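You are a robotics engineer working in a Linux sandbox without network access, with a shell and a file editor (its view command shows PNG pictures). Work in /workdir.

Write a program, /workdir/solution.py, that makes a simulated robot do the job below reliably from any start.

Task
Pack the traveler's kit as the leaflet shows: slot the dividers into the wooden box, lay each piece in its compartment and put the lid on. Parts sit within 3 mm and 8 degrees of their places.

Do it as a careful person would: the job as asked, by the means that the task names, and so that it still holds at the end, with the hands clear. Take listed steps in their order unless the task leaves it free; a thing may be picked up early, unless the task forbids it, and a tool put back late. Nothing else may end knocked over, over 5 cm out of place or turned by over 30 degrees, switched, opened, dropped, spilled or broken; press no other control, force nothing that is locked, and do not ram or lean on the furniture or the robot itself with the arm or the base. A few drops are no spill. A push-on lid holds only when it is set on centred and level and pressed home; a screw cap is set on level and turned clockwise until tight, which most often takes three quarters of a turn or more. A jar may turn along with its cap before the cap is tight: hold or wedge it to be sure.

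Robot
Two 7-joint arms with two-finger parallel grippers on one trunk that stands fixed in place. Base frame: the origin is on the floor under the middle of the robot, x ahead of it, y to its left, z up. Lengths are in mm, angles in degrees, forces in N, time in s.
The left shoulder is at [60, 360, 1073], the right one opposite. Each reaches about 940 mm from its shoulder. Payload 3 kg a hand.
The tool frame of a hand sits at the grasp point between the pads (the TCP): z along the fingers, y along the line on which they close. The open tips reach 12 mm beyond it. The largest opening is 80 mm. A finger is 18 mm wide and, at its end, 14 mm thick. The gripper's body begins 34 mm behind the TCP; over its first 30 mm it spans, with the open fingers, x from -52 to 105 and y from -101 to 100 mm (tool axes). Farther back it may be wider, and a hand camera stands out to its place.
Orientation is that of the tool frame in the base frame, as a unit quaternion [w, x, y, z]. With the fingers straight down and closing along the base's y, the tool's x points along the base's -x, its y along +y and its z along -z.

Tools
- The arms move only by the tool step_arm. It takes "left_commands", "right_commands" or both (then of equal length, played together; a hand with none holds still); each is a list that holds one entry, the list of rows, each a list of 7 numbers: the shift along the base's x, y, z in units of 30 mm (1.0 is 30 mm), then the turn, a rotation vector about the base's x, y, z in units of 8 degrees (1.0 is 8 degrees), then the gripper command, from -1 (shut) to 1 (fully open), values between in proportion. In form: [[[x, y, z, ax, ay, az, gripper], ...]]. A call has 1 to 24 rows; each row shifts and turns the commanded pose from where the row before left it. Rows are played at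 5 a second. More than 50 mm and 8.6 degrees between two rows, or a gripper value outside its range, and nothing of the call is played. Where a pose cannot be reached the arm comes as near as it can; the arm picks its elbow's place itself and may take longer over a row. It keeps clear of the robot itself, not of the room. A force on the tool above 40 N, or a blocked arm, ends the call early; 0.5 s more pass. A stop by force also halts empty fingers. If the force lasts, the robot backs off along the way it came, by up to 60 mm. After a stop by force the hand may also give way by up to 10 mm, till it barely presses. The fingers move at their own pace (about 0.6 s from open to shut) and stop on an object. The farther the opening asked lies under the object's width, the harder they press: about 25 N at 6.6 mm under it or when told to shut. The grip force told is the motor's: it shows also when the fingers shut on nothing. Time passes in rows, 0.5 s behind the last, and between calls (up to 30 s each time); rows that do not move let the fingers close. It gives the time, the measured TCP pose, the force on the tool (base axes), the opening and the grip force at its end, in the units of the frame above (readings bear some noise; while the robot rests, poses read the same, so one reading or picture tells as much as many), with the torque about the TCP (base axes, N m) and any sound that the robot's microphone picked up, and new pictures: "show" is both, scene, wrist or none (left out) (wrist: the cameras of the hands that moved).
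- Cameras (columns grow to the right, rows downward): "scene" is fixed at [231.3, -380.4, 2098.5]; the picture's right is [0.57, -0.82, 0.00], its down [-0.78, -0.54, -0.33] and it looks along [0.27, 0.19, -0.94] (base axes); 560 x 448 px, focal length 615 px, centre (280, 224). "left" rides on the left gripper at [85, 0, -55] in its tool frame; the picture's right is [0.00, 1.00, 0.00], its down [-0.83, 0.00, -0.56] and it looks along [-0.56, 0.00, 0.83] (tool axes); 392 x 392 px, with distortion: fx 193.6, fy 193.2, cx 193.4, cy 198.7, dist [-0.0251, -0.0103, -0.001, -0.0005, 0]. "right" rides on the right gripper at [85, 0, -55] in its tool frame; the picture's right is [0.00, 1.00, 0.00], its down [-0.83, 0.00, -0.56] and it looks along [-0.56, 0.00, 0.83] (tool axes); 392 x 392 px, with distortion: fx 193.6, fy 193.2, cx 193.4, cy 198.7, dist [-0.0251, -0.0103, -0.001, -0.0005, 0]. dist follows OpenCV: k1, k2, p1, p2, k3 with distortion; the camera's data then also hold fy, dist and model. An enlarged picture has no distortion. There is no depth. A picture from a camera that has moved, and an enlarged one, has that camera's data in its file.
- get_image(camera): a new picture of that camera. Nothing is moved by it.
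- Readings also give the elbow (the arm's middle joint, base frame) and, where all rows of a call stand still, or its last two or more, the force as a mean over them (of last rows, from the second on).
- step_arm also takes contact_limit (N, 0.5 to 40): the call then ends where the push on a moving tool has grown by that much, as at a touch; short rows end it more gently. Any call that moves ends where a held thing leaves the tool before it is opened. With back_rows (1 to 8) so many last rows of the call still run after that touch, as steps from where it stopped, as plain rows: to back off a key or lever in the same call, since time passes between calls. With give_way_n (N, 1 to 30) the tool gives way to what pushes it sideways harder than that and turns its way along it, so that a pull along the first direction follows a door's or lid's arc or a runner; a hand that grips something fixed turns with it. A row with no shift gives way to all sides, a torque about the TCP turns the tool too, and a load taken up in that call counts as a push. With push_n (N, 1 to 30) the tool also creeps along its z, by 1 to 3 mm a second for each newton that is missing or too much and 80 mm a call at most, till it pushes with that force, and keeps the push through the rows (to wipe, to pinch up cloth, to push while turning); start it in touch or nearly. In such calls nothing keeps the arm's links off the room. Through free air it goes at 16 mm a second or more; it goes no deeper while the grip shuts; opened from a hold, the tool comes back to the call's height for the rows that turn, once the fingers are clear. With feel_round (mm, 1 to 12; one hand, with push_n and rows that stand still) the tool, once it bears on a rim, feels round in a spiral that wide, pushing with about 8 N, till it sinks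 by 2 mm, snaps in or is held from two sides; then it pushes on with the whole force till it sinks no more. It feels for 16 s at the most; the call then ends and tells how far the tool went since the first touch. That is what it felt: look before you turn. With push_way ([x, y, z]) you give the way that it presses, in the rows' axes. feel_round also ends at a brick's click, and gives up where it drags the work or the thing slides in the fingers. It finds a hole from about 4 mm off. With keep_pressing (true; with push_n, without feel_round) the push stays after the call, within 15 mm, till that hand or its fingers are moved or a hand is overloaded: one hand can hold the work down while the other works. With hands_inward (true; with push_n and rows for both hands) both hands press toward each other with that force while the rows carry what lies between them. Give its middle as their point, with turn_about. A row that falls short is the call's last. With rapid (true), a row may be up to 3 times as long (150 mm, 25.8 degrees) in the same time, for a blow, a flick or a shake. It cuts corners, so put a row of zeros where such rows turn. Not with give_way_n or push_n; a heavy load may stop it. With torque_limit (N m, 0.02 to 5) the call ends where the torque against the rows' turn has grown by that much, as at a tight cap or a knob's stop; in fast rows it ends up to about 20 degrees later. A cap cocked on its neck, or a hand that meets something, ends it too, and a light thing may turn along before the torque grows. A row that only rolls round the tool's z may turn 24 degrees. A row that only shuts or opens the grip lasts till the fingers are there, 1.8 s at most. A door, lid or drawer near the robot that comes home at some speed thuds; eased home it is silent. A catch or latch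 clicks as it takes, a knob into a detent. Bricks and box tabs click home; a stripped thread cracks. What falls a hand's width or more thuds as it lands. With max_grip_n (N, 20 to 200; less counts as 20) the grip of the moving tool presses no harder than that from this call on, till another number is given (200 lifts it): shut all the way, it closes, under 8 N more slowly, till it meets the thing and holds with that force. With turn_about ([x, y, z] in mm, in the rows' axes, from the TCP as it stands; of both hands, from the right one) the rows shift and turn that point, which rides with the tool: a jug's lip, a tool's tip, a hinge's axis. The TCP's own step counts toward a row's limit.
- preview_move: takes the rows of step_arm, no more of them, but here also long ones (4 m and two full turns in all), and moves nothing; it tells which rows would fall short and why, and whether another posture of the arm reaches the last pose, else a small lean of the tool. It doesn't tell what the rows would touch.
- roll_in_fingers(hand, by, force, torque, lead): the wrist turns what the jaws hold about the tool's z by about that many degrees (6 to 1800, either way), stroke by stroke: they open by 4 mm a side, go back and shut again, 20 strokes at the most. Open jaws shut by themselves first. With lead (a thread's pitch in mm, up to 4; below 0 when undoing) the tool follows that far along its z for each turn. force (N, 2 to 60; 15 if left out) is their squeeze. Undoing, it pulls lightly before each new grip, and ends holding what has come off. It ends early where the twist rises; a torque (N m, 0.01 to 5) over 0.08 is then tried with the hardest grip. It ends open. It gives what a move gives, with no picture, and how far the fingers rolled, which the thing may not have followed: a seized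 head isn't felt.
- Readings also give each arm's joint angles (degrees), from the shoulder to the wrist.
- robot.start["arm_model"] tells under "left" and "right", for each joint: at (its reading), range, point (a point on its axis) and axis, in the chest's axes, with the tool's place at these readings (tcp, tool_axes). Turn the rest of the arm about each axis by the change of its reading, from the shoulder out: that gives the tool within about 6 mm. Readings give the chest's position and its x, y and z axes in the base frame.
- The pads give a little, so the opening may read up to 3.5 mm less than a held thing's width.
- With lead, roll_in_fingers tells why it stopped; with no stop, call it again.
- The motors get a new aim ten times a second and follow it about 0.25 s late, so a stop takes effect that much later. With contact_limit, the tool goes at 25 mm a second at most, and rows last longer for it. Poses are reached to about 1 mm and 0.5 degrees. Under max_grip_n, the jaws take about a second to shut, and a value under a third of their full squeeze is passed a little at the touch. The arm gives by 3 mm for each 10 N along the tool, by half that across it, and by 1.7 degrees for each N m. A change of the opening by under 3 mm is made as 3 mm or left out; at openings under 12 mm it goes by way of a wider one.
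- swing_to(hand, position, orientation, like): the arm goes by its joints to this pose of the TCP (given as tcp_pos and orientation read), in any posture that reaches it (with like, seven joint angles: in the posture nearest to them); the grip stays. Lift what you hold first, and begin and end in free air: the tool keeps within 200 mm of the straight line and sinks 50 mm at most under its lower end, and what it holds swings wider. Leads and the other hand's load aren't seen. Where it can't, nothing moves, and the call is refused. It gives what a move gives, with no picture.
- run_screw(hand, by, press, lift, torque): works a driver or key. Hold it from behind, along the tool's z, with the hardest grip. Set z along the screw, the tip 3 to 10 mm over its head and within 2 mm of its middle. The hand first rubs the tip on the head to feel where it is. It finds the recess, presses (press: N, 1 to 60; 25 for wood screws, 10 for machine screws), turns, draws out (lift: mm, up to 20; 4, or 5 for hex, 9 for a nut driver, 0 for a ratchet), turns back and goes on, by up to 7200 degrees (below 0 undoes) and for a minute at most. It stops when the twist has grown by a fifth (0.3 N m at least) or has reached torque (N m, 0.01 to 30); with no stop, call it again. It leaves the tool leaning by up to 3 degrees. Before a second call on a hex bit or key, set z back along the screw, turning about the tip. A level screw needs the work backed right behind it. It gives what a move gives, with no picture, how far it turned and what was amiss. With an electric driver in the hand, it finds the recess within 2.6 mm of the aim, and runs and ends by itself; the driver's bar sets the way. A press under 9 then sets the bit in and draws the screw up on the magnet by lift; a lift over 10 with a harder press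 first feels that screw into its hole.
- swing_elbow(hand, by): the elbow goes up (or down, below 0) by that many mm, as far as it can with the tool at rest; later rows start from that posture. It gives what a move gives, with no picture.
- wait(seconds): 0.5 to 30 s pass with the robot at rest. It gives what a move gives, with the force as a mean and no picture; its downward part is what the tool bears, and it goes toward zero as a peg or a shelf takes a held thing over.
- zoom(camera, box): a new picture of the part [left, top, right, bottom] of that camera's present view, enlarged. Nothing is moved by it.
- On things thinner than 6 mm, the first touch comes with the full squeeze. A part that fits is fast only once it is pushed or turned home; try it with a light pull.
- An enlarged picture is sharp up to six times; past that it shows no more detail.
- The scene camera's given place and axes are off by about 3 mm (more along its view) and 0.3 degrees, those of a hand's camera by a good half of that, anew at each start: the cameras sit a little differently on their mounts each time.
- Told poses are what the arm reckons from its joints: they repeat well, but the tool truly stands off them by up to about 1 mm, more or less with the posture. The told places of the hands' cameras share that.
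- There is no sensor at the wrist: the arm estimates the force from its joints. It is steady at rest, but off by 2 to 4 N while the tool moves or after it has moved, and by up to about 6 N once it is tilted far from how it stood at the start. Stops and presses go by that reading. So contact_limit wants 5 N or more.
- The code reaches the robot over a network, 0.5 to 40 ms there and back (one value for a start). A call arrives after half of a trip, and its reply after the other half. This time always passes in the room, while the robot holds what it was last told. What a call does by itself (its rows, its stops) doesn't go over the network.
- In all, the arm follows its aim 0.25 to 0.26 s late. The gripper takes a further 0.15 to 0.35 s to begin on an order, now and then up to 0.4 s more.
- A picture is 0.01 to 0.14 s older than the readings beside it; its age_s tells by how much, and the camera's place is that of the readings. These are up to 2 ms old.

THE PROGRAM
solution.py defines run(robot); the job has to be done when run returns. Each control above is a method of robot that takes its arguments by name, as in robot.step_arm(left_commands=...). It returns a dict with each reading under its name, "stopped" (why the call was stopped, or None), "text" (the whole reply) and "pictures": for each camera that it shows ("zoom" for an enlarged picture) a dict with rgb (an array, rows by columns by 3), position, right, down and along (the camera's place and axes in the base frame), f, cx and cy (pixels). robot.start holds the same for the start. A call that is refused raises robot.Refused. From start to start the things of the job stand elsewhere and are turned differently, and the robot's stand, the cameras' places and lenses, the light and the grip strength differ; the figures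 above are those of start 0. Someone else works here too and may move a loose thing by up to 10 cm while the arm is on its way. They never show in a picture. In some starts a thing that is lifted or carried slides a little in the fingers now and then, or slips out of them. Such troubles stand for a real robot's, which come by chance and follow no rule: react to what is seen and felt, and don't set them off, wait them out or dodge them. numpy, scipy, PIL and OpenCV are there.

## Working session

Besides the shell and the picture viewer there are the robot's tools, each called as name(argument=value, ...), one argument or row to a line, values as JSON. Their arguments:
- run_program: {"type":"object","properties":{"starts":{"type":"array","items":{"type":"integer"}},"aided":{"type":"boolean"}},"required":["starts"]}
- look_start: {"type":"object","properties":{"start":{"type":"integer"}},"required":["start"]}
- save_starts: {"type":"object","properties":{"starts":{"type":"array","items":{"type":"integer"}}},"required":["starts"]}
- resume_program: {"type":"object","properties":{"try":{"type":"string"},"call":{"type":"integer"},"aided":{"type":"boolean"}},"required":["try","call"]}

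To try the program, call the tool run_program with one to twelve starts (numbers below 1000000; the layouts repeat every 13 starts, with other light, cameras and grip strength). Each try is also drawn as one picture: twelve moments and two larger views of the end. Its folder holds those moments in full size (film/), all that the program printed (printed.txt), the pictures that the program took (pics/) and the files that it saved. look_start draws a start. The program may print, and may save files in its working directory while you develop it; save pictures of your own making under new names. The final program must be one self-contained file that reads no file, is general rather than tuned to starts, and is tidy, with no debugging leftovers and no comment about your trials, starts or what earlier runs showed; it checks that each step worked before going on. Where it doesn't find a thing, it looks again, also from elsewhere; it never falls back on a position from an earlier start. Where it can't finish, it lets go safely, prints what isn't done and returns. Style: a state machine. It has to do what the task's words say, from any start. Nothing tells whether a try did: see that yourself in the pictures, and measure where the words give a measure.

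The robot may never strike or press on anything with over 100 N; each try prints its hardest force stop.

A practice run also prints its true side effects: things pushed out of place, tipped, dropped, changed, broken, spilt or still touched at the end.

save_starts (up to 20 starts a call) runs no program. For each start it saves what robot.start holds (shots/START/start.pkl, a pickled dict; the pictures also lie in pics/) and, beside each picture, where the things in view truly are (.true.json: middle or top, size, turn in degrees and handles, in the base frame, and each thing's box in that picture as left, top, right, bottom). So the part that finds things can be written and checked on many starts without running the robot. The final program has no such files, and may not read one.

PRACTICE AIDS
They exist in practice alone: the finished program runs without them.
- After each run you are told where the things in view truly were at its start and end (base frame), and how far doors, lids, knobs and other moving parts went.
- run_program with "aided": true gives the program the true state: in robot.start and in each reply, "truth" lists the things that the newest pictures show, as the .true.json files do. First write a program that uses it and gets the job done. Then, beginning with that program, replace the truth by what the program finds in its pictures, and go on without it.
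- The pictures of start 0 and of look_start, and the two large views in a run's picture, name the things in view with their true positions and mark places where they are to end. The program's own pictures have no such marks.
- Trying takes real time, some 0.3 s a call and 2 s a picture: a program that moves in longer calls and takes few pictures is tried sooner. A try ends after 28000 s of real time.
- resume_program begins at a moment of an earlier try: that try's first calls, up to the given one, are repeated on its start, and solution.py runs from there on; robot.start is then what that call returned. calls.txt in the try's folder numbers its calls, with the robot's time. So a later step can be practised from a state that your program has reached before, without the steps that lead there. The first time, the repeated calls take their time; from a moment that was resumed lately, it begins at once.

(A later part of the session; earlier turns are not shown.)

```bash
cd /workdir && ls dev dev/t && wc -l dev/p*.py && cat dev/build.sh && cat dev/dbg.py && cat dev/inj1.py
```

```text
dev:
build.sh
d2.pkl
d3.pkl
d4.pkl
dbg.py
e1.py
e2.py
e3.py
e4.py
e5.py
e6.py
inj1.py
layouts.py
mont.py
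p0.py
p1.py
p2.py
p3.py
p4.py
p5.py
p5_old.txt
t
x0.py
x1.py
x2.py
x3.py
x4.py

dev/t:
bend.py
bias.py
box.py
boxreg.py
col.py
dims.py
dims2.py
dims3.py
dims4.py
dims5.py
ed.py
ev.py
heldturn.py
heldturn2.py
heldturn3.py
key.py
key2.py
key3.py
key4.py
leaf.py
lg.sh
lib.py
near.py
path.py
pieceerr.py
plan.py
planall.sh
pv.py
q.py
q6.py
q7.py
qs.py
qs2.py
qs3.py
refit.py
reg.py
seal.py
seal2.py
shapes.py
shapes2.py
show.py
simplan.py
surv.py
svreg.py
track.py
wall.py
wid.py
wr.py
  105 dev/p0.py
  162 dev/p1.py
  396 dev/p2.py
  461 dev/p3.py
  187 dev/p4.py
  659 dev/p5.py
 1970 total
#!/bin/bash
# usage: build.sh [final | dbg [experiment.py]]
cd /workdir/dev
if [ "$1" = final ]; then cat p[0-9].py > ../solution.py; else cat p[0-9].py dbg.py $2 > ../solution.py; fi
python3 -c "import ast;ast.parse(open('/workdir/solution.py').read())" && wc -l ../solution.py


# ======== development logging ========
import pickle, traceback, time as _time
_LOG = {'pics': [], 'fits': []}
_NOW = {'truth': None, 't': 0}
_f = open('log.txt', 'w')
def _p(*a):
    print('%6.1f' % _NOW['t'], *a, file=_f, flush=True)
_TN = {'box':'keepsake box','lid':'keepsake box lid','divider rest':'divider rest','key rest':'key rest','long divider':'long divider','first short divider':'short divider','second short divider':'short divider','bee tin':'bee seal tin','tree tin':'tree seal tin','teal tape':'teal washi tape','stamp box':'postage stamp box','pink tickets':'pink ticket bundle','manila tags':'manila tag bundle','red tape':'red washi tape','key':'little brass key'}
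_OUT = []
_INJ = []
def print(*a, file=None, flush=False):
    import builtins
    if file is None:
        _p('>>', *a); _OUT.append(('%.0f ' % _NOW['t'] if 'Setb' in str(a[0]) else '') + ' '.join(map(str, a))[:110])
    else: builtins.print(*a, file=file, flush=flush)
class _Spy:
    def __init__(s, r): s.r = r; s.start = r.start; s.Refused = r.Refused; s.n = 0
    def __getattr__(s, k):
        def call(**kw):
            P = _NOW.get('P')
            if k == 'step_arm' and P is not None and P.held is not None and _INJ and P.name == _INJ[0][0] and _NOW['state'] == _INJ[0][1]:
                _INJ[0][2] -= len(kw[P.arm.hand + '_commands'][0])
                if _INJ[0][2] <= 0:
                    h = P.arm.hand + '_commands'; rows = kw[h][0]; rows = rows[:max(len(rows) + _INJ[0][2], 1)]
                    _p('INJECT', _INJ.pop(0)); w = P.arm.width
                    s.r.step_arm(**{h: [rows + [[0] * 6 + [(w + 9) / 40 - 1]] * 3]})
                    rep = s.r.step_arm(**{h: [[[0] * 6 + [-1]] * 3]}); s.n += 2
                    rep['stopped'] = 'the held thing left the tool'; _NOW['t'] = rep['t']
                    return rep
            try: rep = getattr(s.r, k)(**kw); s.n += 1
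            except s.Refused as e: _p('REFUSED', k, e); raise
            _NOW['t'] = rep.get('t', _NOW['t'])
            if rep.get('truth'): _NOW['truth'] = rep['truth']
            if k not in ('zoom', 'preview_move'):
                h = kw.get('hand') or ('left' if 'left_commands' in kw else 'right')
                rows = kw.get(h + '_commands', [[]])[0]
                w, x, y, z = rep[h + '_orientation']; R = Rotation.from_quat([x, y, z, w]).as_matrix()
                _p(f"#{s.n} {k[:5]} {h[0]} n{len(rows)}", rep[h + '_tcp_pos'], 'yaw %.1f lean %.1f' % (np.degrees(np.arctan2(-R[0, 1], R[1, 1])), lean_of(R)), 'w', rep[h + '_width'], 'F', rep[h + '_ft_force'], 'q', np.round([*rep[h + '_joint angles'], rep[h + '_elbow'][1]]).astype(int).tolist(), {a: b for a, b in kw.items() if 'commands' not in a and a not in ('hand', 'position', 'orientation', 'like')} or '', rep['stopped'] or ('SHORT ' + rep['text'].split('as the arm can')[1][:90] if 'out of reach' in rep['text'] else ''), [l for l in rep['text'].split('\n') if 'sound' in l or 'heard' in l] or '')
            return rep
        return call
_vi = View.__init__
def _vinit(s, picture, tool, opening, mount):
    _vi(s, picture, tool, opening, mount); s.id = len(_LOG['pics'])
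    d = {k: v for k, v in picture.items() if k != 'rgb'}
    d.update(png=cv2.imencode('.png', picture['rgb'])[1], tcp=tool[:3, 3].copy(), R=tool[:3, :3].copy(), w=opening, truth=_NOW['truth'], t=_NOW['t'])
    _LOG['pics'].append(d)
View.__init__ = _vinit
_fit = fit
_QUIET = [0]
def _tr(name, pose, views):
    c = apply(pose, (0, 0, KINDS[name].size[2] / 2))
    L = [t for t in (_LOG['pics'][views[-1].id]['truth'] or []) if t['name'] == _TN.get(name) and 'size' in t]
    if not L: return ''
    t = min(L, key=lambda t: np.linalg.norm(c - t['centre']))
    return 'err %s %.1f tilt %s' % (np.round(c - t['centre'], 1), wrap(yaw_of(pose) - t['yaw']), t['tilt'])
def _rec(kind, views, name, pose, out, q, a, k):
    _LOG['fits'].append(dict(kind=kind, name=name, views=[v.id for v in views], mount=views[0].mount.copy(), init=pose, out=out, q=q, a=a, k=k))
    d = inverse(pose) @ out
    _p(f"  {kind}{len(_LOG['fits'])-1} {name} v{[v.id for v in views]} q{q:.2f}", np.round(out[:3, 3], 1), '%.1f/%.1f' % (yaw_of(out), lean_of(out)), 'moved', np.round(d[:3, 3], 1), '%.1f' % yaw_of(d), _tr(name, out, views))
def fit(views, name, pose, *a, **k):
    out, q = _fit(views, name, pose, *a, **k)
    if not _QUIET[0]: _rec('fit', views, name, pose, out, q, a, k)
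    return out, q
_fh = fit_held
def fit_held(views, name, tool, held, *a, **k):
    out, q = _fh(views, name, tool, held, *a, **k)
    _rec('held', views, name, tool @ held, tool @ out, q, a, k)
    _LOG['fits'][-1].update(tool=tool, held=held)
    d = out @ inverse(held); _p('     slip xyz', np.round(d[:3, 3], 1), 'pitch %.1f' % rotation_vector(d[:3, :3])[1])
    return out, q
_identify = identify
def identify(views, name, pose, *a, **k):
    _QUIET[0] += 1
    try: out, q = _identify(views, name, pose, *a, **k)
    finally: _QUIET[0] -= 1
    _rec('ident', views, name, pose, out, q, a, k)
    return out, q
_fd = Packer.find_dividers
def _find(s, *a, **k):
    _QUIET[0] += 1
    try: r = _fd(s, *a, **k)
    finally: _QUIET[0] -= 1
    _p('  dividers', {n[:5]: np.round([*p[:2, 3], yaw_of(p)]).tolist() for n, p in r.items()}); return r
Packer.find_dividers = _find
_rum = rummage
def rummage(views, name, start, *a):
    _QUIET[0] += 1
    try: out, q = _rum(views, name, start, *a)
    finally: _QUIET[0] -= 1
    _rec('rummage', views, name, start, out, q, a, {})
    return out, q
_es = end_sign
def end_sign(views, name, pose):
    v = _es(views, name, pose); _p('  sign', name, round(v, 3)); return v
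_cal = calibrate
def calibrate(views, name, pose):
    r = _cal(views, name, pose); _p('  cal', np.round(r[1][:3, 3], 2), np.round(rotation_vector(r[1][:3, :3]), 2), round(r[2], 2), _tr(name, r[0], views)); return r
def _wrap_state(n):
    f = getattr(Packer, n)
    def g(s):
        _p('STATE', n, s.name or ''); _NOW['P'] = s; _NOW['state'] = n
        try: return f(s)
        except Setback as e: _p('SETBACK', e); raise
    g.__name__ = n; setattr(Packer, n, g)
_src = [n for n in Packer.__dict__ if callable(Packer.__dict__[n]) and Packer.__dict__[n].__code__.co_argcount == 1 and not (Packer.__dict__[n].__code__.co_flags & 12) and n not in ('park','glance','packed','follow_piece','follow_divider','place_of_held','hover','set_down','line_up','box_stands') and not n.startswith('_')]
for _n in _src: _wrap_state(_n)
MOST_SETBACKS = 6
_mp = Packer.measure_packed
def _mp2(s, name, place):
    off = _mp(s, name, place)
    if off is None: print(name[:6], 'unseen')
    else:
        _p('  off', name, off[:3, 3].round(1), '%.1f lean %.1f' % (yaw_of(off), lean_of(off)))
        if name in PIECES and (np.hypot(*off[:2, 3]) > 1.95 or abs(yaw_of(off)) > 5.2): print('%.0f' % _NOW['t'], name[:4], off[:2, 3].round(1), round(yaw_of(off)))
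    return off
Packer.measure_packed = _mp2
_run = run
def run(robot):
    import builtins
    t0 = _time.process_time()
    try: (globals().get('experiment') or _run)(_Spy(robot))
    except Exception:
        _p(traceback.format_exc()); _OUT.append(traceback.format_exc()[-300:])
    finally:
        pickle.dump(_LOG, open('log.pkl', 'wb'))
        builtins.print('\n'.join(_OUT)[-1200:]); builtins.print('pics', len(_LOG['pics']), 'cpu %.0f' % (_time.process_time() - t0))
MOST_SETBACKS = 14
_run0 = _run
def experiment(robot):
    rng = np.random.default_rng(int(abs(robot.start['left_tcp_pos'][0]) * 10 + abs(robot.start['right_tcp_pos'][1]) * 1000))
    _INJ.append(['long divider', 'slot', int(rng.integers(9, 16))])
    _INJ.append([['bee tin', 'tree tin', 'teal tape'][rng.integers(3)], 'lay', int(rng.integers(3, 16))])
    _INJ.append(['key', 'lay', int(rng.integers(2, 9))])
    _INJ.append(['lid', 'fit_lid', int(rng.integers(2, 8))])
    print(str(_INJ))
    _run0(robot)
```

```bash
cd /workdir && cat dev/p5.py
```

```text
# ---------------------------------------------------------------------------------- the job

PARK = {"left": (430, 430, 1050), "right": (480, -340, 1020)}
OUTLOOKS = [[(568, 37, 1085, 38), (673, -161, 1085, 18), (705, -382, 1085, -2)],
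            [(560, 110, 1050, 25), (690, -40, 1050, 0), (720, -230, 1050, 10), (690, -380, 1050, -25)]]
SEARCH_ORDER = ["lid", "divider rest", "pink tickets", "stamp box", "teal tape", "red tape", "tree tin",
                "manila tags", "key rest", "bee tin"]
REST_SLOTS, REST_FLOOR, KEY_BED = (34, 0, -34), 4, 11
UNDER_RIM = 30.0
SEEN = 0.45
MOST_SETBACKS, MOST_ATTEMPTS = 25, 16


def sideways(name, off):
    """How far a divider's worse end lies beside its slot."""
    return abs(off[1, 3]) + abs(off[1, 0]) * KINDS[name].size[0] / 2


def seated(name, held):
    """A thing's pose in the tool frame once the pads have centred and squared it."""
    held = held.copy()
    if not KINDS[name].round and name != "lid":
        held = held @ frame(yaw=-wrap(np.degrees(np.arctan2(held[1, 0], held[1, 1])), 90))
    held[1, 3] = 0
    return held


class Packer:
    """The job as a state machine: each state is a method that returns the next one."""

    def __init__(self, robot):
        self.left, self.right = Arm(robot, "left"), Arm(robot, "right")
        self.arms = {"left": self.left, "right": self.right}
        self.arm = self.left
        self.world = None
        self.todo, self.unchecked, self.passed = list(PLACES), [], set()
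        self.arranged, self.box_goal, self.to_clear = False, None, []
        self.name = self.move = self.deliver = None  # the thing at hand, its move and the state that ends this
        self.held = self.first_sight = self.taken_at = None
        self.setbacks, self.attempts, self.corrections, self.doubts = 0, Counter(), Counter(), Counter()

    # ---- moving and looking

    def park(self):
        self.arm.travel(upright(*PARK[self.arm.hand], 0))

    def use(self, hand):
        if self.arm is not self.arms[hand]:
            self.park()
            self.arm = self.arms[hand]

    def vantage(self, point, height, beyond=45.0):
        """An upright pose within reach and clear of the wall from which the camera sees the point from above."""
        shoulder, yaw = SHOULDERS[self.arm.hand], bearing(self.arm.hand, point)
        far = np.linalg.norm(point[:2] - shoulder[:2])
        radius = min(far + beyond, 770)
        x, y, _ = shoulder + radius * heading(yaw)
        y = max(y, self.world.wall + 130)
        return upright(x, y, TABLE + max(height, 1.4 * (far - radius + 85) - 55), yaw)

    def screens(self, name):
        """What may hide part of that thing: the box, the dividers and a piece that lies on it."""
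        hiding = ["box", *DIVIDERS, *self.on_top(name)]
        return [(pose, KINDS[other].blocks) for other, pose in self.world.poses.items() if other != name and other in hiding]

    def masked(self, view):
        """The view, less what the hand holds."""
        if self.held is not None:
            view.screens.append((self.arm.pose @ self.held, KINDS[self.name].blocks))
        return view

    def require(self, name, quality, claim="where it was"):
        """Insists that a fit bears the claim out; each time it did not, a little less will do."""
        if quality < SEEN - 0.06 * min(self.doubts[name], 3):
            self.doubts[name] += 1
            raise Setback(f"the {name} is not {claim}")

    def packed(self):
        return [name for name in PLACES if name not in self.todo]

    def on_top(self, name):
        return [top for top in self.packed() if LIES_ON.get(top) == name]

    def set_box(self, pose):
        self.world.poses["box"] = laid_on(TABLE, pose)
        self.world.poses.update({name: self.world.place(name) for name in self.packed()})

    def check_box(self, shift=6.0, turn=3.0, leniency=-0.1):
        """Measures the box anew; returns its pose as the camera sees it."""
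        fittings = [name for name in self.packed() if name in DIVIDERS]
        pose, quality = fit([self.masked(self.arm.look())], "box", self.world.poses["box"], shift, turn, 2, fittings=fittings)
        self.require("box", quality + leniency)
        self.set_box(pose)
        return pose

    def box_stands(self):
        """Whether the box still stands on the table, about where it did."""
        try:
            self.check_box()
        except Setback:
            return False
        return True

    def calibrate_on(self, name, pose):
        """Finds how the camera sits on its mount; returns the pictures and the thing's pose."""
        spot = self.vantage(pose[:3, 3], 150, beyond=0)
        views = []
        for turn in (-50, 40, 130):
            self.arm.travel(upright(*spot[:2, 3], TABLE + 150, bearing(self.arm.hand, spot[:3, 3]) + turn))
            views.append(self.arm.look(corners_of(name, pose), 0.05))
        rough = [fit([view], name, pose, 14, 4, 6)[0] for view in views]
        pose = frame((*np.median([p[:2, 3] for p in rough], axis=0), pose[2, 3]), yaw_of(rough[1]))
        pose, mount, quality = calibrate(views, name, pose)
        if quality < 0.6:
            raise Setback(f"the {self.arm.hand} camera could not be checked on the {name}")
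        self.arm.mount[:], self.arm.calibrated = mount, True
        return views, pose

    def find_borders(self, views):
        """Finds the table's wooden trim, in front and at the wall, and the foot of the leaflet."""
        wood, white = colour_map(views, "wood", TABLE), colour_map(views, "white", TABLE)
        near = border(wood, grid(span(500, 640, 2), [-150]), span(168, 192, 1), span(-250, 250, 10))
        right = border(wood, grid([720], span(-700, -440, 2)), [yaw_of(near) + 90], span(-130, 130, 5))
        far = border(white, grid(span(880, 1020, 2), span(-260, -60, 20)), span(-12, 12, 1), span(-170, 170, 5))
        self.world = World({}, {"near": near, "right": right, "far": far})
        self.right.wall = self.world.wall

    def find_box(self, views, before):
        """The box's pose, the right way round; before is where it last stood, if that is known."""
        fittings = [name for name in self.packed() if name in DIVIDERS]
        box, _ = search(views, KINDS["box"], self.world.inset > 0)
        box, quality = fit(views, "box", box, 14, 6, 4, fittings=fittings if before is None else ())
        if quality < SEEN:
            raise Setback("the box was not found")
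        box = laid_on(TABLE, box)
        if before is not None:
            return same_way(box, before)
        close, box = self.calibrate_on("box", box)
        return box @ frame(yaw=180 * (end_sign(close, "box", box, [(box, WALLS)]) < 0))

    def find_dividers(self, views, rest, names):
        """Which of these dividers stand in which slot of their rest."""
        best = (0, {})
        for turned in (rest, rest @ frame(yaw=90)):
            fits = {(name, slot): fit(views, name, turned @ frame((0, slot, REST_FLOOR)), 7, 3)
                    for name in names for slot in REST_SLOTS}
            for slots in itertools.permutations(REST_SLOTS, len(names)):
                chosen = {name: fits[name, slot] for name, slot in zip(names, slots)}
                merit = sum(chosen[name][1] * (1 + rank / 100) for rank, name in enumerate(names))  # last ones first
                best = max(best, (merit, chosen), key=lambda entry: entry[0])
        return {name: pose for name, (pose, quality) in best[1].items() if quality > 0.3}

    def find_things(self, views, wanted, known):
        """Looks for each thing where it is known to have been, then all over the table."""
        poses, free = self.world.poses, np.uint8(self.world.inset > 0)
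        paint(free, footprint("box", poses["box"], 8), 0)

        def confirm(name, guess, least):
            pose, quality = fit(views, name, guess, 6, 6 if KINDS[name].turn else 0)
            if quality > least:
                poses[name] = pose
                paint(free, footprint(name, pose, 10), 0)
            return quality > least

        names = [name for name in SEARCH_ORDER if name in wanted or "rest" in name]
        stayed = [name for name in names if name in known and confirm(name, laid_on(TABLE, known[name]), 0.55)]
        for name in [name for name in names if name not in stayed]:
            untried = free.copy()
            for _ in range(3):
                guess, match = search(views, KINDS[name], untried > 0)
                if match < 0.3 or confirm(name, guess, 0.25):
                    break
                paint(untried, footprint(name, guess, 10), 0)
        dividers = [name for name in DIVIDERS if name in wanted]
        if dividers and "divider rest" in poses:
            poses.update(self.find_dividers(views, poses["divider rest"], dividers))
        if "key" in wanted and "key rest" in poses:  # too thin to be seen from afar; a close look comes later
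            poses["key"] = known.get("key", shifted(poses["key rest"], KEY_BED * UP))

    def find_stray(self, name, last):
        """Looks closely from two sides round where a thing was last; it may have fallen on top of others."""
        last, views = laid_on(TABLE, last), []
        area = apply(last, at_height(disc(max(KINDS[name].size[0], 160) + 80), 0))
        for side in (-45, 45):
            self.arm.travel(self.vantage(apply(last, (0, side, 0)), 190))
            views.append(self.arm.look(area, 0))
        ground = np.maximum(self.world.without(name).relief(0) - 2, TABLE)
        pose, quality = rummage(views, name, last, ground, self.screens(name))
        if quality > SEEN:
            self.world.poses[name] = pose

    def pinpoint(self, name, guess):
        """Looks closely at a thing, and wider if it lies well off the guess; returns its pose and how well that fits."""
        screens = self.screens(name)
        view = self.arm.look(corners_of(name, guess), 0.25 if name in PIECES else 0.1)
        if name in DIVIDERS and inside(self.world.poses["box"], guess):  # the walls hide its ends
            return fit([view], name, guess, (0, 6), 8, screens=screens)
        tries = [identify([view], name, guess, 7, screens)]
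        if name in PIECES and tries[0][1] < 0.8:
            view = self.arm.look(corners_of(name, guess), 0.6)
            nearby = paint(np.zeros(SHAPE, np.uint8), apply(guess, at_height(oblong(36, 36), 0)), 1)
            found = same_way(search([view], KINDS[name], nearby > 0, guess[2, 3])[0], guess)
            tries += [identify([view], name, start, 12, screens) for start in (guess, found)]
        return best_of(tries)

    def inspect(self, name):
        """Goes to where a thing was last seen and finds how it lies."""
        self.arm.travel(self.vantage(self.world.poses[name][:3, 3], 140 if name in PIECES else 170))
        pose, quality = self.pinpoint(name, self.world.poses[name])
        self.require(name, quality)
        self.world.poses[name] = pose

    def sight_held(self, guess):
        """A view of the held thing, and its pose in the tool frame as seen there."""
        arm, name = self.arm, self.name
        view = arm.look(corners_of(name, arm.pose @ guess), 0.2)
        seen, quality = fit_held([view], name, arm.pose, guess)
        self.require(name, quality + 0.1, "seen in the fingers")
        return view, seen

    def follow_piece(self):
        """Takes note if the held piece has slid. Its depth is seen with a steady error, so only a change counts."""
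        first_view, first = self.first_sight
        view, seen = self.sight_held(first)
        slip = seen @ inverse(first)
        if "tin" in self.name:  # it only fits into its compartment as it was taken
            if self.doubts["seal"] < 3 and seal_moved(first_view, view, self.held):
                self.doubts["seal"] += 1
                raise Setback(f"the {self.name} has moved in the fingers")
        elif np.linalg.norm(slip[:3, 3]) > 1.5 or abs(rotation_vector(slip[:3, :3])[1]) > 3:
            self.held = seated(self.name, slip @ self.held)

    def follow_divider(self):
        """Finds the held divider's end right under the camera. Takes note where it is; returns how far it has sunk."""
        arm, (length, _, height), sunk = self.arm, KINDS[self.name].size, 0.0
        end = np.array([np.sign(self.held[0, 0]) * length / 2, 0, height])
        for window in (16, 7):
            view = arm.look(apply(arm.pose @ self.held, end + grid([-window, window], [0], [0])), 0.2)
            seen, quality = fit_held([view], self.name, arm.pose, self.held)
            if quality > SEEN - 0.1:
                along, _, sunk = apply(seen, end) - apply(self.held, end)
                self.held = shifted(self.held, (along, 0, 0))
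        return sunk

    def line_up(self):
        """Brings the held divider over its slots. False if it hangs so low that it keeps pushing the box along."""
        for _ in range(2):
            self.check_box(9)
            place = self.place_of_held()
            off = inverse(place) @ self.arm.pose @ self.held
            self.held = self.held @ frame((-off[0, 3], 0, 0))  # lengthwise the walls have centred it
            if sideways(self.name, off) < 2.5:
                return True
            self.arm.move(self.tool_for(place, UNDER_RIM))
        return False

    def sight_place(self, name):
        """A packed thing's place as the camera sees it; that of a piece is told by the walls right round it."""
        box = self.check_box()
        if name in PIECES:
            view = self.arm.look(apply(box @ frame((*PLACES[name][:2, 3], RIM)), at_height(oblong(96, 80), 0)), 0.05)
            closer, quality = fit([view], "box", box, 3, 0, fittings=DIVIDERS)
            box = closer if quality > SEEN else box
        return box @ PLACES[name]

    def tool_for(self, place, height=0.0, turn=0.0):
        """The tool's pose with the held thing so high over its place, and turned."""
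        return place @ frame((0, 0, height), turn) @ inverse(self.held)

    def place_of_held(self):
        """The held thing's place, the way round that was planned."""
        places = [self.world.place(self.name) @ frame(yaw=yaw) for yaw in own_turns(self.name)]
        return min(places, key=lambda place: abs(wrap(yaw_of(place) - yaw_of(self.move.leave @ self.held))))

    def let_go(self, opening):
        self.world.poses[self.name], self.held = self.arm.pose @ self.held, None
        self.arm.grip(opening, 3)

    def set_down(self):
        """Returns the held thing to where it was taken."""
        arm = self.arm
        for aside in (0, 1.2, -1.2):
            spot = self.taken_at @ frame((0, aside, 0))
            self.arm.travel(shifted(spot, 20 * UP), 25)
            if arm.touch(spot, 8) < 4:
                break
        self.let_go(self.move.opening)

    def done_with(self, name):
        """Counts a thing as packed but not yet checked; before the lid goes on, all pieces are checked again."""
        self.todo.remove(name)
        self.unchecked.insert(0, name)
< truncated lines 295-335 >
...  else:
            self.world.poses = known
            raise Setback(f"the {missing[0]} was not found")
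        if "long divider" in wanted:
            self.inspect("long divider")
        self.arranged = False
        if self.held is None:
            return self.choose
        within_reach = np.isfinite(strain(self.arm.hand, self.tool_for(self.place_of_held())))
        return self.deliver if within_reach and self.attempts[self.name] % 4 else self.put_back

    def choose(self):
        """Picks the next step and the thing for it."""
        if self.unchecked:
            return self.verify
        if not self.todo:
            return self.finish
        if not self.arranged:
            self.arranged, self.box_goal, self.to_clear = True, None, []
            if not self.world.serves(self.todo, 2):
                plan = self.world.box_goal(self.todo) or self.world.box_goal(self.todo[:1])
                self.box_goal, self.to_clear = plan or (None, [])
        if self.box_goal is not None and not self.to_clear:
            return self.slide_box
        clearing = bool(self.to_clear)
        self.name = self.to_clear.pop(0) if clearing else self.todo[0]
        self.attempts[self.name] += 1
        if self.attempts[self.name] > MOST_ATTEMPTS:
            return self.finish
        if self.name != "lid":
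            self.inspect(self.name)
        return self.plan_clearing if clearing else self.plan_packing

    def plan_packing(self):
        """Finds a way to take the thing straight to its place."""
        name = self.name
        self.move = self.world.packing(name)
        if not self.move:
            return self.plan_clearing
        self.use(self.move.hand)
        if not self.arm.calibrated:
            self.world.poses[name] = self.calibrate_on(name, self.world.poses[name])[1]
            return self.plan_packing
        self.deliver = self.fit_lid if name == "lid" else self.level if name in DIVIDERS else self.lay
        return self.fetch

    def plan_clearing(self):
        """Finds a way to get a piece to a better spot, or names another that has to go first."""
        name, world = self.name, self.world
        if name in PIECES and not inside(world.poses["box"], world.poses[name]):
            self.move = world.staging(name, self.box_goal)
            if self.move:
                self.deliver = self.stage
                return self.fetch
            self.move = world.pulling(name) if not world.fetching(name) or self.doubts["way"] else None
            if self.move:
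                self.arranged = self.box_goal is None
                return self.drag
        blocker = world.blocker(name)
        if not blocker:
            self.doubts["way"] += 1
            raise Setback(f"no way to the {name} was found")
        self.to_clear[:0] = [blocker, name] if self.box_goal is not None else [blocker]
        return self.choose

    def slide_box(self):
        """Pulls the box by a wall to where all its places can be reached."""
        self.use("right")
        arm = self.arm
        self.arm.travel(self.vantage(self.world.poses["box"][:3, 3], 170, 0))
        self.check_box()
        move = self.world.sliding(self.box_goal)
        if not move:
            raise Setback("no way to the box was found")
        arm.opening = move.opening
        self.arm.travel(aloft(move.take))
        self.check_box(8, leniency=0.25)
        if arm.touch(move.take, 8) > 2.5 or not 3 < arm.grip(0) < 8:
            raise Setback("the fingers did not get the box's wall")
        arm.move(move.leave, 6, 1.5)
        arm.grip(move.opening)
        self.set_box(self.box_goal)
        self.box_goal = None
        self.arm.travel(self.vantage(self.world.poses["box"][:3, 3], 170, 0))
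        self.check_box(15, 8)
        return self.choose

    def hover(self):
        """Goes over the thing at hand and sees once more that it is there; returns its pose and the tool's for it."""
        arm, name, move = self.arm, self.name, self.move
        pose = self.world.poses[name]
        arm.opening = max(move.opening, 40)
        self.arm.travel(aloft(shifted(move.take, 35 * UP)))
        view = arm.look(corners_of(name, pose), 0.25)
        shift, turn = (0, 5) if name in DIVIDERS else 5, 4 if KINDS[name].turn else 0
        seen, quality = fit([view], name, pose, shift, turn, screens=self.screens(name))
        self.require(name, quality + 0.1)
        if name in PIECES and end_sign([view], name, seen) < 0:
            raise Setback(f"the {name} lies the other way round")
        arm.opening = move.opening
        take = seen @ inverse(pose) @ move.take
        arm.move(shifted(take, 18 * UP), 20)
        return seen, take

    def fetch(self):
        """Grasps the thing at hand and lifts it."""
        arm, name = self.arm, self.name
        seen, take = self.hover()
        if arm.touch(take, 10) > 2.5:
            raise Setback(f"the fingers met something on their way down to the {name}")
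        if arm.grip(0) < 1:
            raise Setback(f"the fingers found no {name}")
        held = seated(name, inverse(arm.pose) @ seen)
        if self.deliver == self.lay:
            self.first_sight = self.sight_held(held)
        self.held, self.taken_at = held, arm.pose
        del self.world.poses[name]
        arm.rise(15, 5)
        if name in DIVIDERS and inside(self.world.poses["box"], seen) and not self.box_stands():
            arm.touch(self.taken_at, 10)
            self.let_go(16)
            raise Setback(f"the {name} is wedged in the box")
        return self.deliver

    def drag(self):
        """Presses the fingertips on a piece and draws it along."""
        arm, name, move = self.arm, self.name, self.move
        pose = self.world.poses[name]
        arm.opening = move.opening
        self.arm.travel(shifted(move.take, 12 * UP))
        if not 1.5 < arm.touch(shifted(move.take, -12 * UP), 5, 3) < 16.5:
            raise Setback(f"the fingertips did not meet the {name}")
        arm.press(move.leave @ inverse(move.take) @ shifted(move.take, (arm.aim[2, 3] - move.take[2, 3]) * UP), 8)
        self.world.poses[name] = laid_on(pose[2, 3], arm.pose @ inverse(move.take) @ pose)
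        arm.rise(12, 6)
        return self.choose

    def stage(self):
        """Sets the held piece down where it can be taken better."""
        arm, leave = self.arm, self.move.leave
        self.arm.travel(shifted(leave, 15 * UP), 25)
        arm.touch(shifted(leave, 0.5 * UP), 6)
        self.let_go(self.move.opening)
        self.world.poses[self.name] = laid_on(TABLE, self.world.poses[self.name])
        return self.choose

    def level(self):
        """Stands the held divider on a wall of the box: that squares it in the fingers and tells how low it hangs."""
        self.attempts[self.name] += 1
        if self.attempts[self.name] > MOST_ATTEMPTS:
            return self.finish
        place, box = self.place_of_held(), self.world.poses["box"]
        spots = grid([0], [-70.5, 70.5], [RIM]) if self.name == "long divider" else grid([-115.5, 115.5], [0], [RIM])
        wall = min((shifted(place, spot - place[:3, 3]) for spot in apply(box, spots)),
                   key=lambda wall: strain("right", self.tool_for(wall)) + reach_to(wall) / 1000)
        self.arm.travel(self.tool_for(wall, 28), 25)
        hang = self.arm.touch(self.tool_for(wall, -12), 12) - 12
        if not -8 < hang < 10:
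            raise Setback(f"the {self.name} did not meet the box's wall")
        self.held = self.held @ frame((0, 0, -hang))
        return self.slot

    def slot(self):
        """Brings the held divider in askew, straightens it under the rim and lowers it into its slots."""
        arm, name = self.arm, self.name
        skew = (20 if name == "long divider" else 26) * np.sign(winding(arm.hand, self.move.leave))
        self.arm.travel(self.tool_for(self.place_of_held(), 62, skew) @ frame((-22, 0, 0)), 25)
        if self.follow_divider() > 1.5:
            return self.level
        self.check_box()
        place = self.place_of_held()
        arm.move(self.tool_for(place, 46, skew), 10, 4)
        if arm.touch(self.tool_for(place, UNDER_RIM, skew), 6) > 2:
            return self.level
        turns = skew * np.linspace(1, 0, 13) ** 1.5
        arm.follow([self.tool_for(place, UNDER_RIM, turn) for turn in turns])
        for aside in (0, 1.2, -1.2):
            if not self.line_up():
                break
            place = self.place_of_held() @ frame((0, aside, 0))
            arm.move(self.tool_for(place, 26))
            short = arm.touch(self.tool_for(place, -5), 9, 3) - 5
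            if short > 3:
                arm.move(self.tool_for(place, UNDER_RIM), 5)
                if self.box_stands():
                    continue
                short = arm.touch(self.tool_for(place, -8), 20, 3) - 8  # it is stuck, and the box came up with it
            self.let_go(16)
            self.world.poses[name] = place
            if short < 3:
                self.done_with(name)
            return self.choose
        arm.follow([self.tool_for(self.place_of_held(), UNDER_RIM, turn) for turn in turns[::-1]])
        return self.level

    def lay(self):
        """Lowers the held piece into its compartment as far as the fingers fit, and lets it go."""
        arm, name = self.arm, self.name
        self.arm.travel(aloft(self.tool_for(self.place_of_held())), 25)
        self.follow_piece()
        self.check_box()
        pose, place = arm.pose @ self.held, self.place_of_held()
        middle = apply(pose, (0, 0, KINDS[name].size[2] / 2))
        turn = wrap(yaw_of(place) - yaw_of(pose))
        release = frame(place[:3, 3], turn) @ frame(-middle) @ arm.pose
        release[:3, :3] = upright(0, 0, 0, twist_of(release))[:3, :3]
        release[2, 3] = place[2, 3] + KINDS[name].size[2] - HOLDS[name][0] + TIP + HOLDS[name][1]
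        arm.move(shifted(release, (TABLE + RIM + TIP + 16 - release[2, 3]) * UP), 10)
        arm.touch(release, 6)
        self.let_go(KINDS[name].size[1] + 1.5 if name != "key" else 14)
        self.done_with(name)
        arm.rise(25, 10)
        return self.choose

    def verify(self):
        """Measures how a packed thing lies, and has it set right if it is off."""
        name = self.name = self.unchecked[0]
        self.arm.travel(aloft(self.arm.aim))
        self.arm.opening = 80
        self.arm.travel(self.vantage(self.world.place(name)[:3, 3], 140 if name in PIECES else 170))
        place = self.sight_place(name)
        pose, quality = self.pinpoint(name, place)
        if quality < SEEN - 0.1:
            self.not_done(name)
            raise Setback(f"the {name} is not in its compartment")
        off = inverse(place) @ pose
        if name in DIVIDERS:
            error = sideways(name, off) / 4
        else:
            error = max(np.linalg.norm(off[:2, 3]) / 3, abs(yaw_of(off)) / 8 * ("tape" not in name))
        place, retake = self.world.place(name), name in DIVIDERS or name in LIES_ON
        self.world.poses[name], self.move = place @ off, None
        exacting = name in PIECES and self.corrections[name] < 3
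        if error > ((0.75 if name in self.passed else 0.6) if exacting else 1):
            self.corrections[name] += 1
            if self.corrections[name] > MOST_ATTEMPTS / 2:
                return self.finish
            stubborn = "tin" in name and self.corrections[name] > 1  # a tin may follow the fingers' turn only in part
            turn = yaw_of(off) * (1 if "tape" in name else -1 if stubborn else 0)
            self.move = self.world.packing(name) if retake else self.world.dragging(name, [place @ frame(yaw=turn)])
        if self.move and retake:
            self.not_done(name)
        elif self.move:
            self.unchecked += self.on_top(name)
            return self.drag
        elif error > 1:
            raise Setback(f"the {name} can't be reached in its compartment")
        else:
            self.passed.add(self.unchecked.pop(0))
        return self.choose

    def fit_lid(self):
        """Lowers the lid onto the box till it is felt to be home."""
        arm = self.arm
        for _ in range(3):
            self.arm.travel(self.world.peephole(arm.hand, self.tool_for(self.place_of_held(), 35), self.held), 20)
            self.held = self.sight_held(self.held)[1]
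            self.check_box()
            place = self.place_of_held()
            arm.move(self.tool_for(place, 16), 15)
            arm.move(self.tool_for(place, 11), 15)
            if arm.touch(self.tool_for(place, -4), 9, 3) - 4 < 2:
                self.let_go(self.move.opening)
                self.world.poses["lid"] = place
                return self.verify_lid
            arm.move(self.tool_for(place, 20), 5)
        raise Setback("the lid did not go home")

    def verify_lid(self):
        """Sees whether the lid lies level on the box; if not, it is taken up again."""
        arm, place = self.arm, self.world.poses["lid"]
        arm.rise(30, 10)
        arm.opening = 80
        self.arm.travel(self.vantage(place[:3, 3], 190, 0))
        pose, quality = fit([arm.look(corners_of("lid", place), 0.1)], "lid", place, 6, 3, 7, 3)
        off = inverse(place) @ pose
        if quality < SEEN:
            raise Setback("the lid is not on the box")
        self.world.poses["lid"] = pose
        if off[2, 3] < 3 and lean_of(off) < 1.5:
            self.todo.remove("lid")
        return self.choose

    def put_back(self):
        self.set_down()
        return self.survey

    def recover(self):
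        """Gets clear after a setback, and finds out whether the fingers still hold their thing."""
        arm, name = self.arm, self.name
        self.setbacks += 1
        if self.setbacks > MOST_SETBACKS:
            return self.finish if self.setbacks < MOST_SETBACKS + 3 else None
        if self.held is not None and arm.grip(0, 3) < 1:
            self.let_go(self.move.opening)
            if name in PIECES and np.linalg.norm((self.world.poses[name] - self.world.place(name))[:2, 3]) < 25:
                self.done_with(name)
                return self.choose
        if self.held is None:
            arm.grip(max(arm.width + 8, arm.opening) if arm.opening < 1 else arm.opening)
        arm.move(aloft(arm.aim), 10)
        if self.held is None:
            return self.survey
        self.attempts[name] += 1
        return self.survey if name in DIVIDERS else self.put_back

    def finish(self):
        """Frees the hand and takes it out of the way."""
        if self.held is not None:
            self.set_down()
        self.park()
        return None


def run(robot):
    packer = Packer(robot)
    state = packer.begin
    while state:
        try:
            state = state()
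        except (Setback, robot.Refused) as setback:
            print(f"Setback: {setback}.")
            state = packer.recover
    if packer.todo or packer.unchecked:
        print("Not done:", ", ".join(packer.unchecked + packer.todo))
```

```bash
cd /workdir && sed -n 290,340p dev/p5.py; cat dev/p4.py
```

```text
    def done_with(self, name):
        """Counts a thing as packed but not yet checked; before the lid goes on, all pieces are checked again."""
        self.todo.remove(name)
        self.unchecked.insert(0, name)
        if self.todo == ["lid"]:
            self.unchecked += [other for other in PIECES[::-1] if other not in (name, "teal tape")]
        self.set_box(self.world.poses["box"])

    def not_done(self, name):
        self.unchecked = []
        self.passed.discard(name)
        self.todo = [other for other in PLACES if other in self.todo or other == name]

    # ---- states

    def begin(self):
        self.use("right")
        return self.survey

    def survey(self):
        """Finds the table's borders and all things that are not yet packed."""
        if self.held is None:
            self.use("right")
            self.arm.opening = 80
        wanted = [name for name in self.todo if self.held is None or name != self.name]
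        known, views = self.world.poses if self.world else {}, []
        for outlooks in OUTLOOKS:
            for outlook in outlooks:
                self.arm.travel(upright(*outlook))
                views.append(self.masked(self.arm.zoom(78, 0, 230)))
            if not known:
                self.find_borders(views)
            box = self.find_box(views, known.get("box"))
            if not known:  # more exactly, now that the camera's mount is known
                self.find_borders(views)
            self.world.poses = {}
            self.set_box(box)
            self.find_things(views, wanted, known)
            if self.name in wanted and self.name in known and (self.name == "key" or self.name not in self.world.poses):
                self.find_stray(self.name, known[self.name])
            known = {**known, **self.world.poses}
            missing = [name for name in wanted if name not in self.world.poses]
            if not missing:
                break
        else:
            self.world.poses = known
            raise Setback(f"the {missing[0]} was not found")
        if "long divider" in wanted:
            self.inspect("long divider")
        self.arranged = False

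# ----------------------------------------------------------------------------------- an arm

PICTURE = 392
ELBOW_LEAN = {"left": 0.0, "right": -8.0}
CARRY = TABLE + RIM + 24
TURN_STEP = 7.5
OUT_OF_REACH = "out of reach"


class Setback(Exception):
    """A step did not work; the job may still go on after a new look."""


class Arm:
    """One arm with its gripper and its camera."""

    def __init__(self, robot, hand):
        self.robot, self.hand = robot, hand
        self.lens = robot.start["pictures"][hand]
        self.mount, self.calibrated = np.eye(4), False
        self.wall = -np.inf  # the y of the wall on the right, once it has been seen
        self.read(robot.start)
        self.aim, self.opening, self.aim_known, self.at_rest = self.pose, 80.0, True, True

    def read(self, reply):
        w, x, y, z = reply[f"{self.hand}_orientation"]
        self.pose = frame(reply[f"{self.hand}_tcp_pos"])
        self.pose[:3, :3] = Rotation.from_quat([x, y, z, w]).as_matrix()
        self.width = reply[f"{self.hand}_width"]
        self.force = np.array(reply[f"{self.hand}_ft_force"])
        self.joints = reply[f"{self.hand}_joint angles"]

    def heed(self, reply):
        """Takes in the reply to a move, and returns why the move ended early, if it did."""
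        self.read(reply)
        self.at_rest = False
        reason = reply["stopped"] or (OUT_OF_REACH if OUT_OF_REACH in reply["text"] else None)
        if reason:
            self.aim, self.aim_known = self.pose, False
            if "left the tool" in reason:
                raise Setback("the held thing slipped out of the fingers")
        return reason

    def play(self, poses, **options):
        """Leads the tool through the poses, and returns why it was stopped, if it was."""
        rows = []
        for a, b in zip([self.aim, *poses], poses):
            shift = b[:3, 3] - a[:3, 3]
            parts = int(np.linalg.norm(shift) / 49) + 1
            rows += [[*shift / 30 / parts, *turn_from(a, b) / 8 / parts, self.opening / 40 - 1]] * parts
        for first in range(0, len(rows), 24):
            commands = {f"{self.hand}_commands": [np.round(rows[first:first + 24], 5).tolist()]}
            stopped = self.heed(self.robot.step_arm(**commands, **options))
            if stopped:
                return stopped
        self.aim = poses[-1]
        return None

    def path(self, goal, step, turn):
        """Poses on the straight way to the goal that keep the last joint within its range."""
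        start, hand = self.aim, self.hand
        twist = bearing(hand, goal[:3, 3]) - winding(hand, goal) - bearing(hand, start[:3, 3]) + winding(hand, start)
        first, last = swing_of(start), swing_of(goal)
        turned_back = rotation_matrix(-twist * UP) @ last
        carried = np.linalg.norm(turned_back - first) < np.linalg.norm(last - first) / 2  # keeps a load level
        lean = (turned_back if carried else last) - first
        way = goal[:3, 3] - start[:3, 3]
        count = int(np.ceil(1.25 * max(np.linalg.norm(way) / step, np.hypot(twist, np.linalg.norm(lean)) / turn, 0.1)))
        shares = np.linspace(0, 1, count + 1)[1:]
        poses = []
        for share in shares - 0.25 * np.sin(2 * np.pi * shares) / (2 * np.pi):
            pose = upright(*start[:3, 3] + share * way, twist_of(start) + share * twist)
            swing = rotation_matrix(carried * share * twist * UP) @ (first + share * lean)
            pose[:3, :3] = rotation_matrix(swing) @ pose[:3, :3]
            poses.append(pose)
        return poses

    def in_bounds(self, tool):
        """The pose, drawn in till it lies well within reach and clear of the wall."""
        way = wrist_of(self.hand, tool)[0] - SHOULDERS[self.hand]
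        excess = np.linalg.norm(way[:2]) - np.sqrt((UPPER_ARM + FOREARM - 6) ** 2 - way[2] ** 2)
        tool = shifted(tool, -max(excess, 0) * unit(way * [1, 1, 0]))
        return shifted(tool, (0, max(self.wall + 4 - apply(tool, hand_points(80))[:, 1].min(), 0), 0))

    def follow(self, poses):
        stopped = self.play(poses)
        miss = inverse(poses[-1]) @ self.pose
        if stopped == OUT_OF_REACH and np.linalg.norm([*miss[:3, 3], *rotation_vector(miss[:3, :3])]) < 3:
            return
        if stopped:
            raise Setback(f"the {self.hand} arm was stopped: {stopped}")

    def move(self, goal, step=40.0, turn=TURN_STEP):
        """A move through free air, straight unless a turn on the way would swing the hand out of bounds."""
        poses = self.path(goal, step, turn)
        if np.linalg.norm(turn_from(self.aim, goal)) > 5:
            poses[:-1] = map(self.in_bounds, poses[:-1])
        self.follow(poses)
        if not self.aim_known:
            self.aim_known = True
            miss = self.pose[:3, 3] - self.aim[:3, 3]
            twist = turn_from(self.aim, self.pose)
            self.aim = shifted(self.aim, miss - miss.clip(-0.4, 0.4))
            self.aim[:3, :3] = rotation_matrix(twist - twist.clip(-0.3, 0.3)) @ self.aim[:3, :3]

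    def touch(self, goal, force=8.0, step=4.0):
        """A slow straight move that ends where it meets something; returns how far short of the goal."""
        way = unit(goal[:3, 3] - self.aim[:3, 3])
        for _ in range(2):  # the force is only an estimate, so a touch counts once it is felt again
            if not self.play(self.path(goal, step, 2.0), contact_limit=force):
                break
            self.aim = shifted(goal, way * ((self.pose[:3, 3] - goal[:3, 3]) @ way))
        return float((goal[:3, 3] - self.pose[:3, 3]) @ way)

    def press(self, goal, force):
        """Presses down with that force, and keeps it up on the way to the goal."""
        poses = [self.aim] * 5 + self.path(goal, 4.0, 3.0) + [goal] * 2
        self.play(poses, push_n=force, push_way=[0, 0, -1])
        self.aim, self.aim_known = self.pose, False

    def rise(self, by, step=20.0):
        self.move(shifted(self.aim, by * UP), step)

    def grip(self, opening, rows=1):
        self.opening = min(opening, 80.0)
        self.play([self.aim] * rows)
        return self.width

    def tuck_elbow(self):
        """Turning the tool swings the elbow out sideways; this brings it back, leaning a little off the wall."""
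        change = ELBOW_LEAN[self.hand] - self.joints[2]
        if abs(change) > 9:
            x, y, z, w = Rotation.from_matrix(self.aim[:3, :3]).as_quat()
            like = self.joints + change * np.array([-0.8, 0, 1, 0, -0.8, 0, 0.4])
            try:
                stopped = self.heed(self.robot.swing_to(hand=self.hand, position=self.aim[:3, 3].tolist(),
                                                        orientation=[w, x, y, z], like=like.tolist()))
            except self.robot.Refused:
                return
            if stopped:
                raise Setback(f"the {self.hand} arm was stopped: {stopped}")

    def travel(self, goal, step=40.0):
        """Goes up clear of everything, across and down to the goal; turns only well away from wall and leaflet."""
        start = self.aim
        level = max(aloft(start)[2, 3], aloft(goal)[2, 3], min(start[2, 3], goal[2, 3]))
        stops = [shifted(pose, max(level - pose[2, 3], 0) * UP) for pose in (start, goal)]
        if np.linalg.norm(turn_from(start, goal)) > 12:
            inner = [eased(pose, EASY_LEAN if self.hand == "right" else 90) for pose in stops]
            for pose in inner:
                pose[:2, 3] = min(pose[0, 3], 810), max(pose[1, 3], self.wall + 200)
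            stops[1:1] = inner
        for stop in stops:
            if not np.allclose(stop, self.aim, atol=1e-3):
                poses = self.path(stop, step, TURN_STEP)
                for leg in np.array_split(poses, len(poses) // 14 + 1):
                    self.move(self.in_bounds(leg[-1]), step)
                    self.tuck_elbow()
        if not np.allclose(goal, self.aim, atol=1e-3):
            self.move(goal, step)

    def look(self, points=None, margin=0.15):
        """A picture enlarged so that the points just fit in, or the whole view."""
        low, side = np.zeros(2), PICTURE
        if points is not None:
            local = (apply(inverse(self.pose), points) - CAMERA_PLACE) @ CAMERA_AXES.T
            pixels = self.lens["f"] * local[:, :2] / np.maximum(local[:, 2:], 1) + [self.lens["cx"], self.lens["cy"]]
            pixels = pixels.clip(0, PICTURE)
            side = int(np.clip(np.ptp(pixels, axis=0).max() * (1 + 2 * margin), PICTURE / 6, PICTURE))
            low = ((pixels.min(0) + pixels.max(0) - side) / 2).clip(0, PICTURE - side)
        return self.zoom(*low, side)

    def zoom(self, left, top, side):
        if not self.at_rest:  # a picture is a little older than the readings beside it
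            self.heed(self.robot.wait(seconds=0.5))
            self.at_rest = True
        box = [int(left), int(top), int(left) + side, int(top) + side]
        picture = self.robot.zoom(camera=self.hand, box=box)["pictures"]["zoom"]
        return View(picture, self.pose, self.width, self.mount)


def aloft(tool):
    """The pose raised, if need be, till the hand and what it may hold pass over the box."""
    lowest = min(apply(tool, hand_points(40))[:, 2].min() - 5, lowest_tip(tool) - 12)
    return shifted(tool, max(CARRY - lowest, 0) * UP)
```

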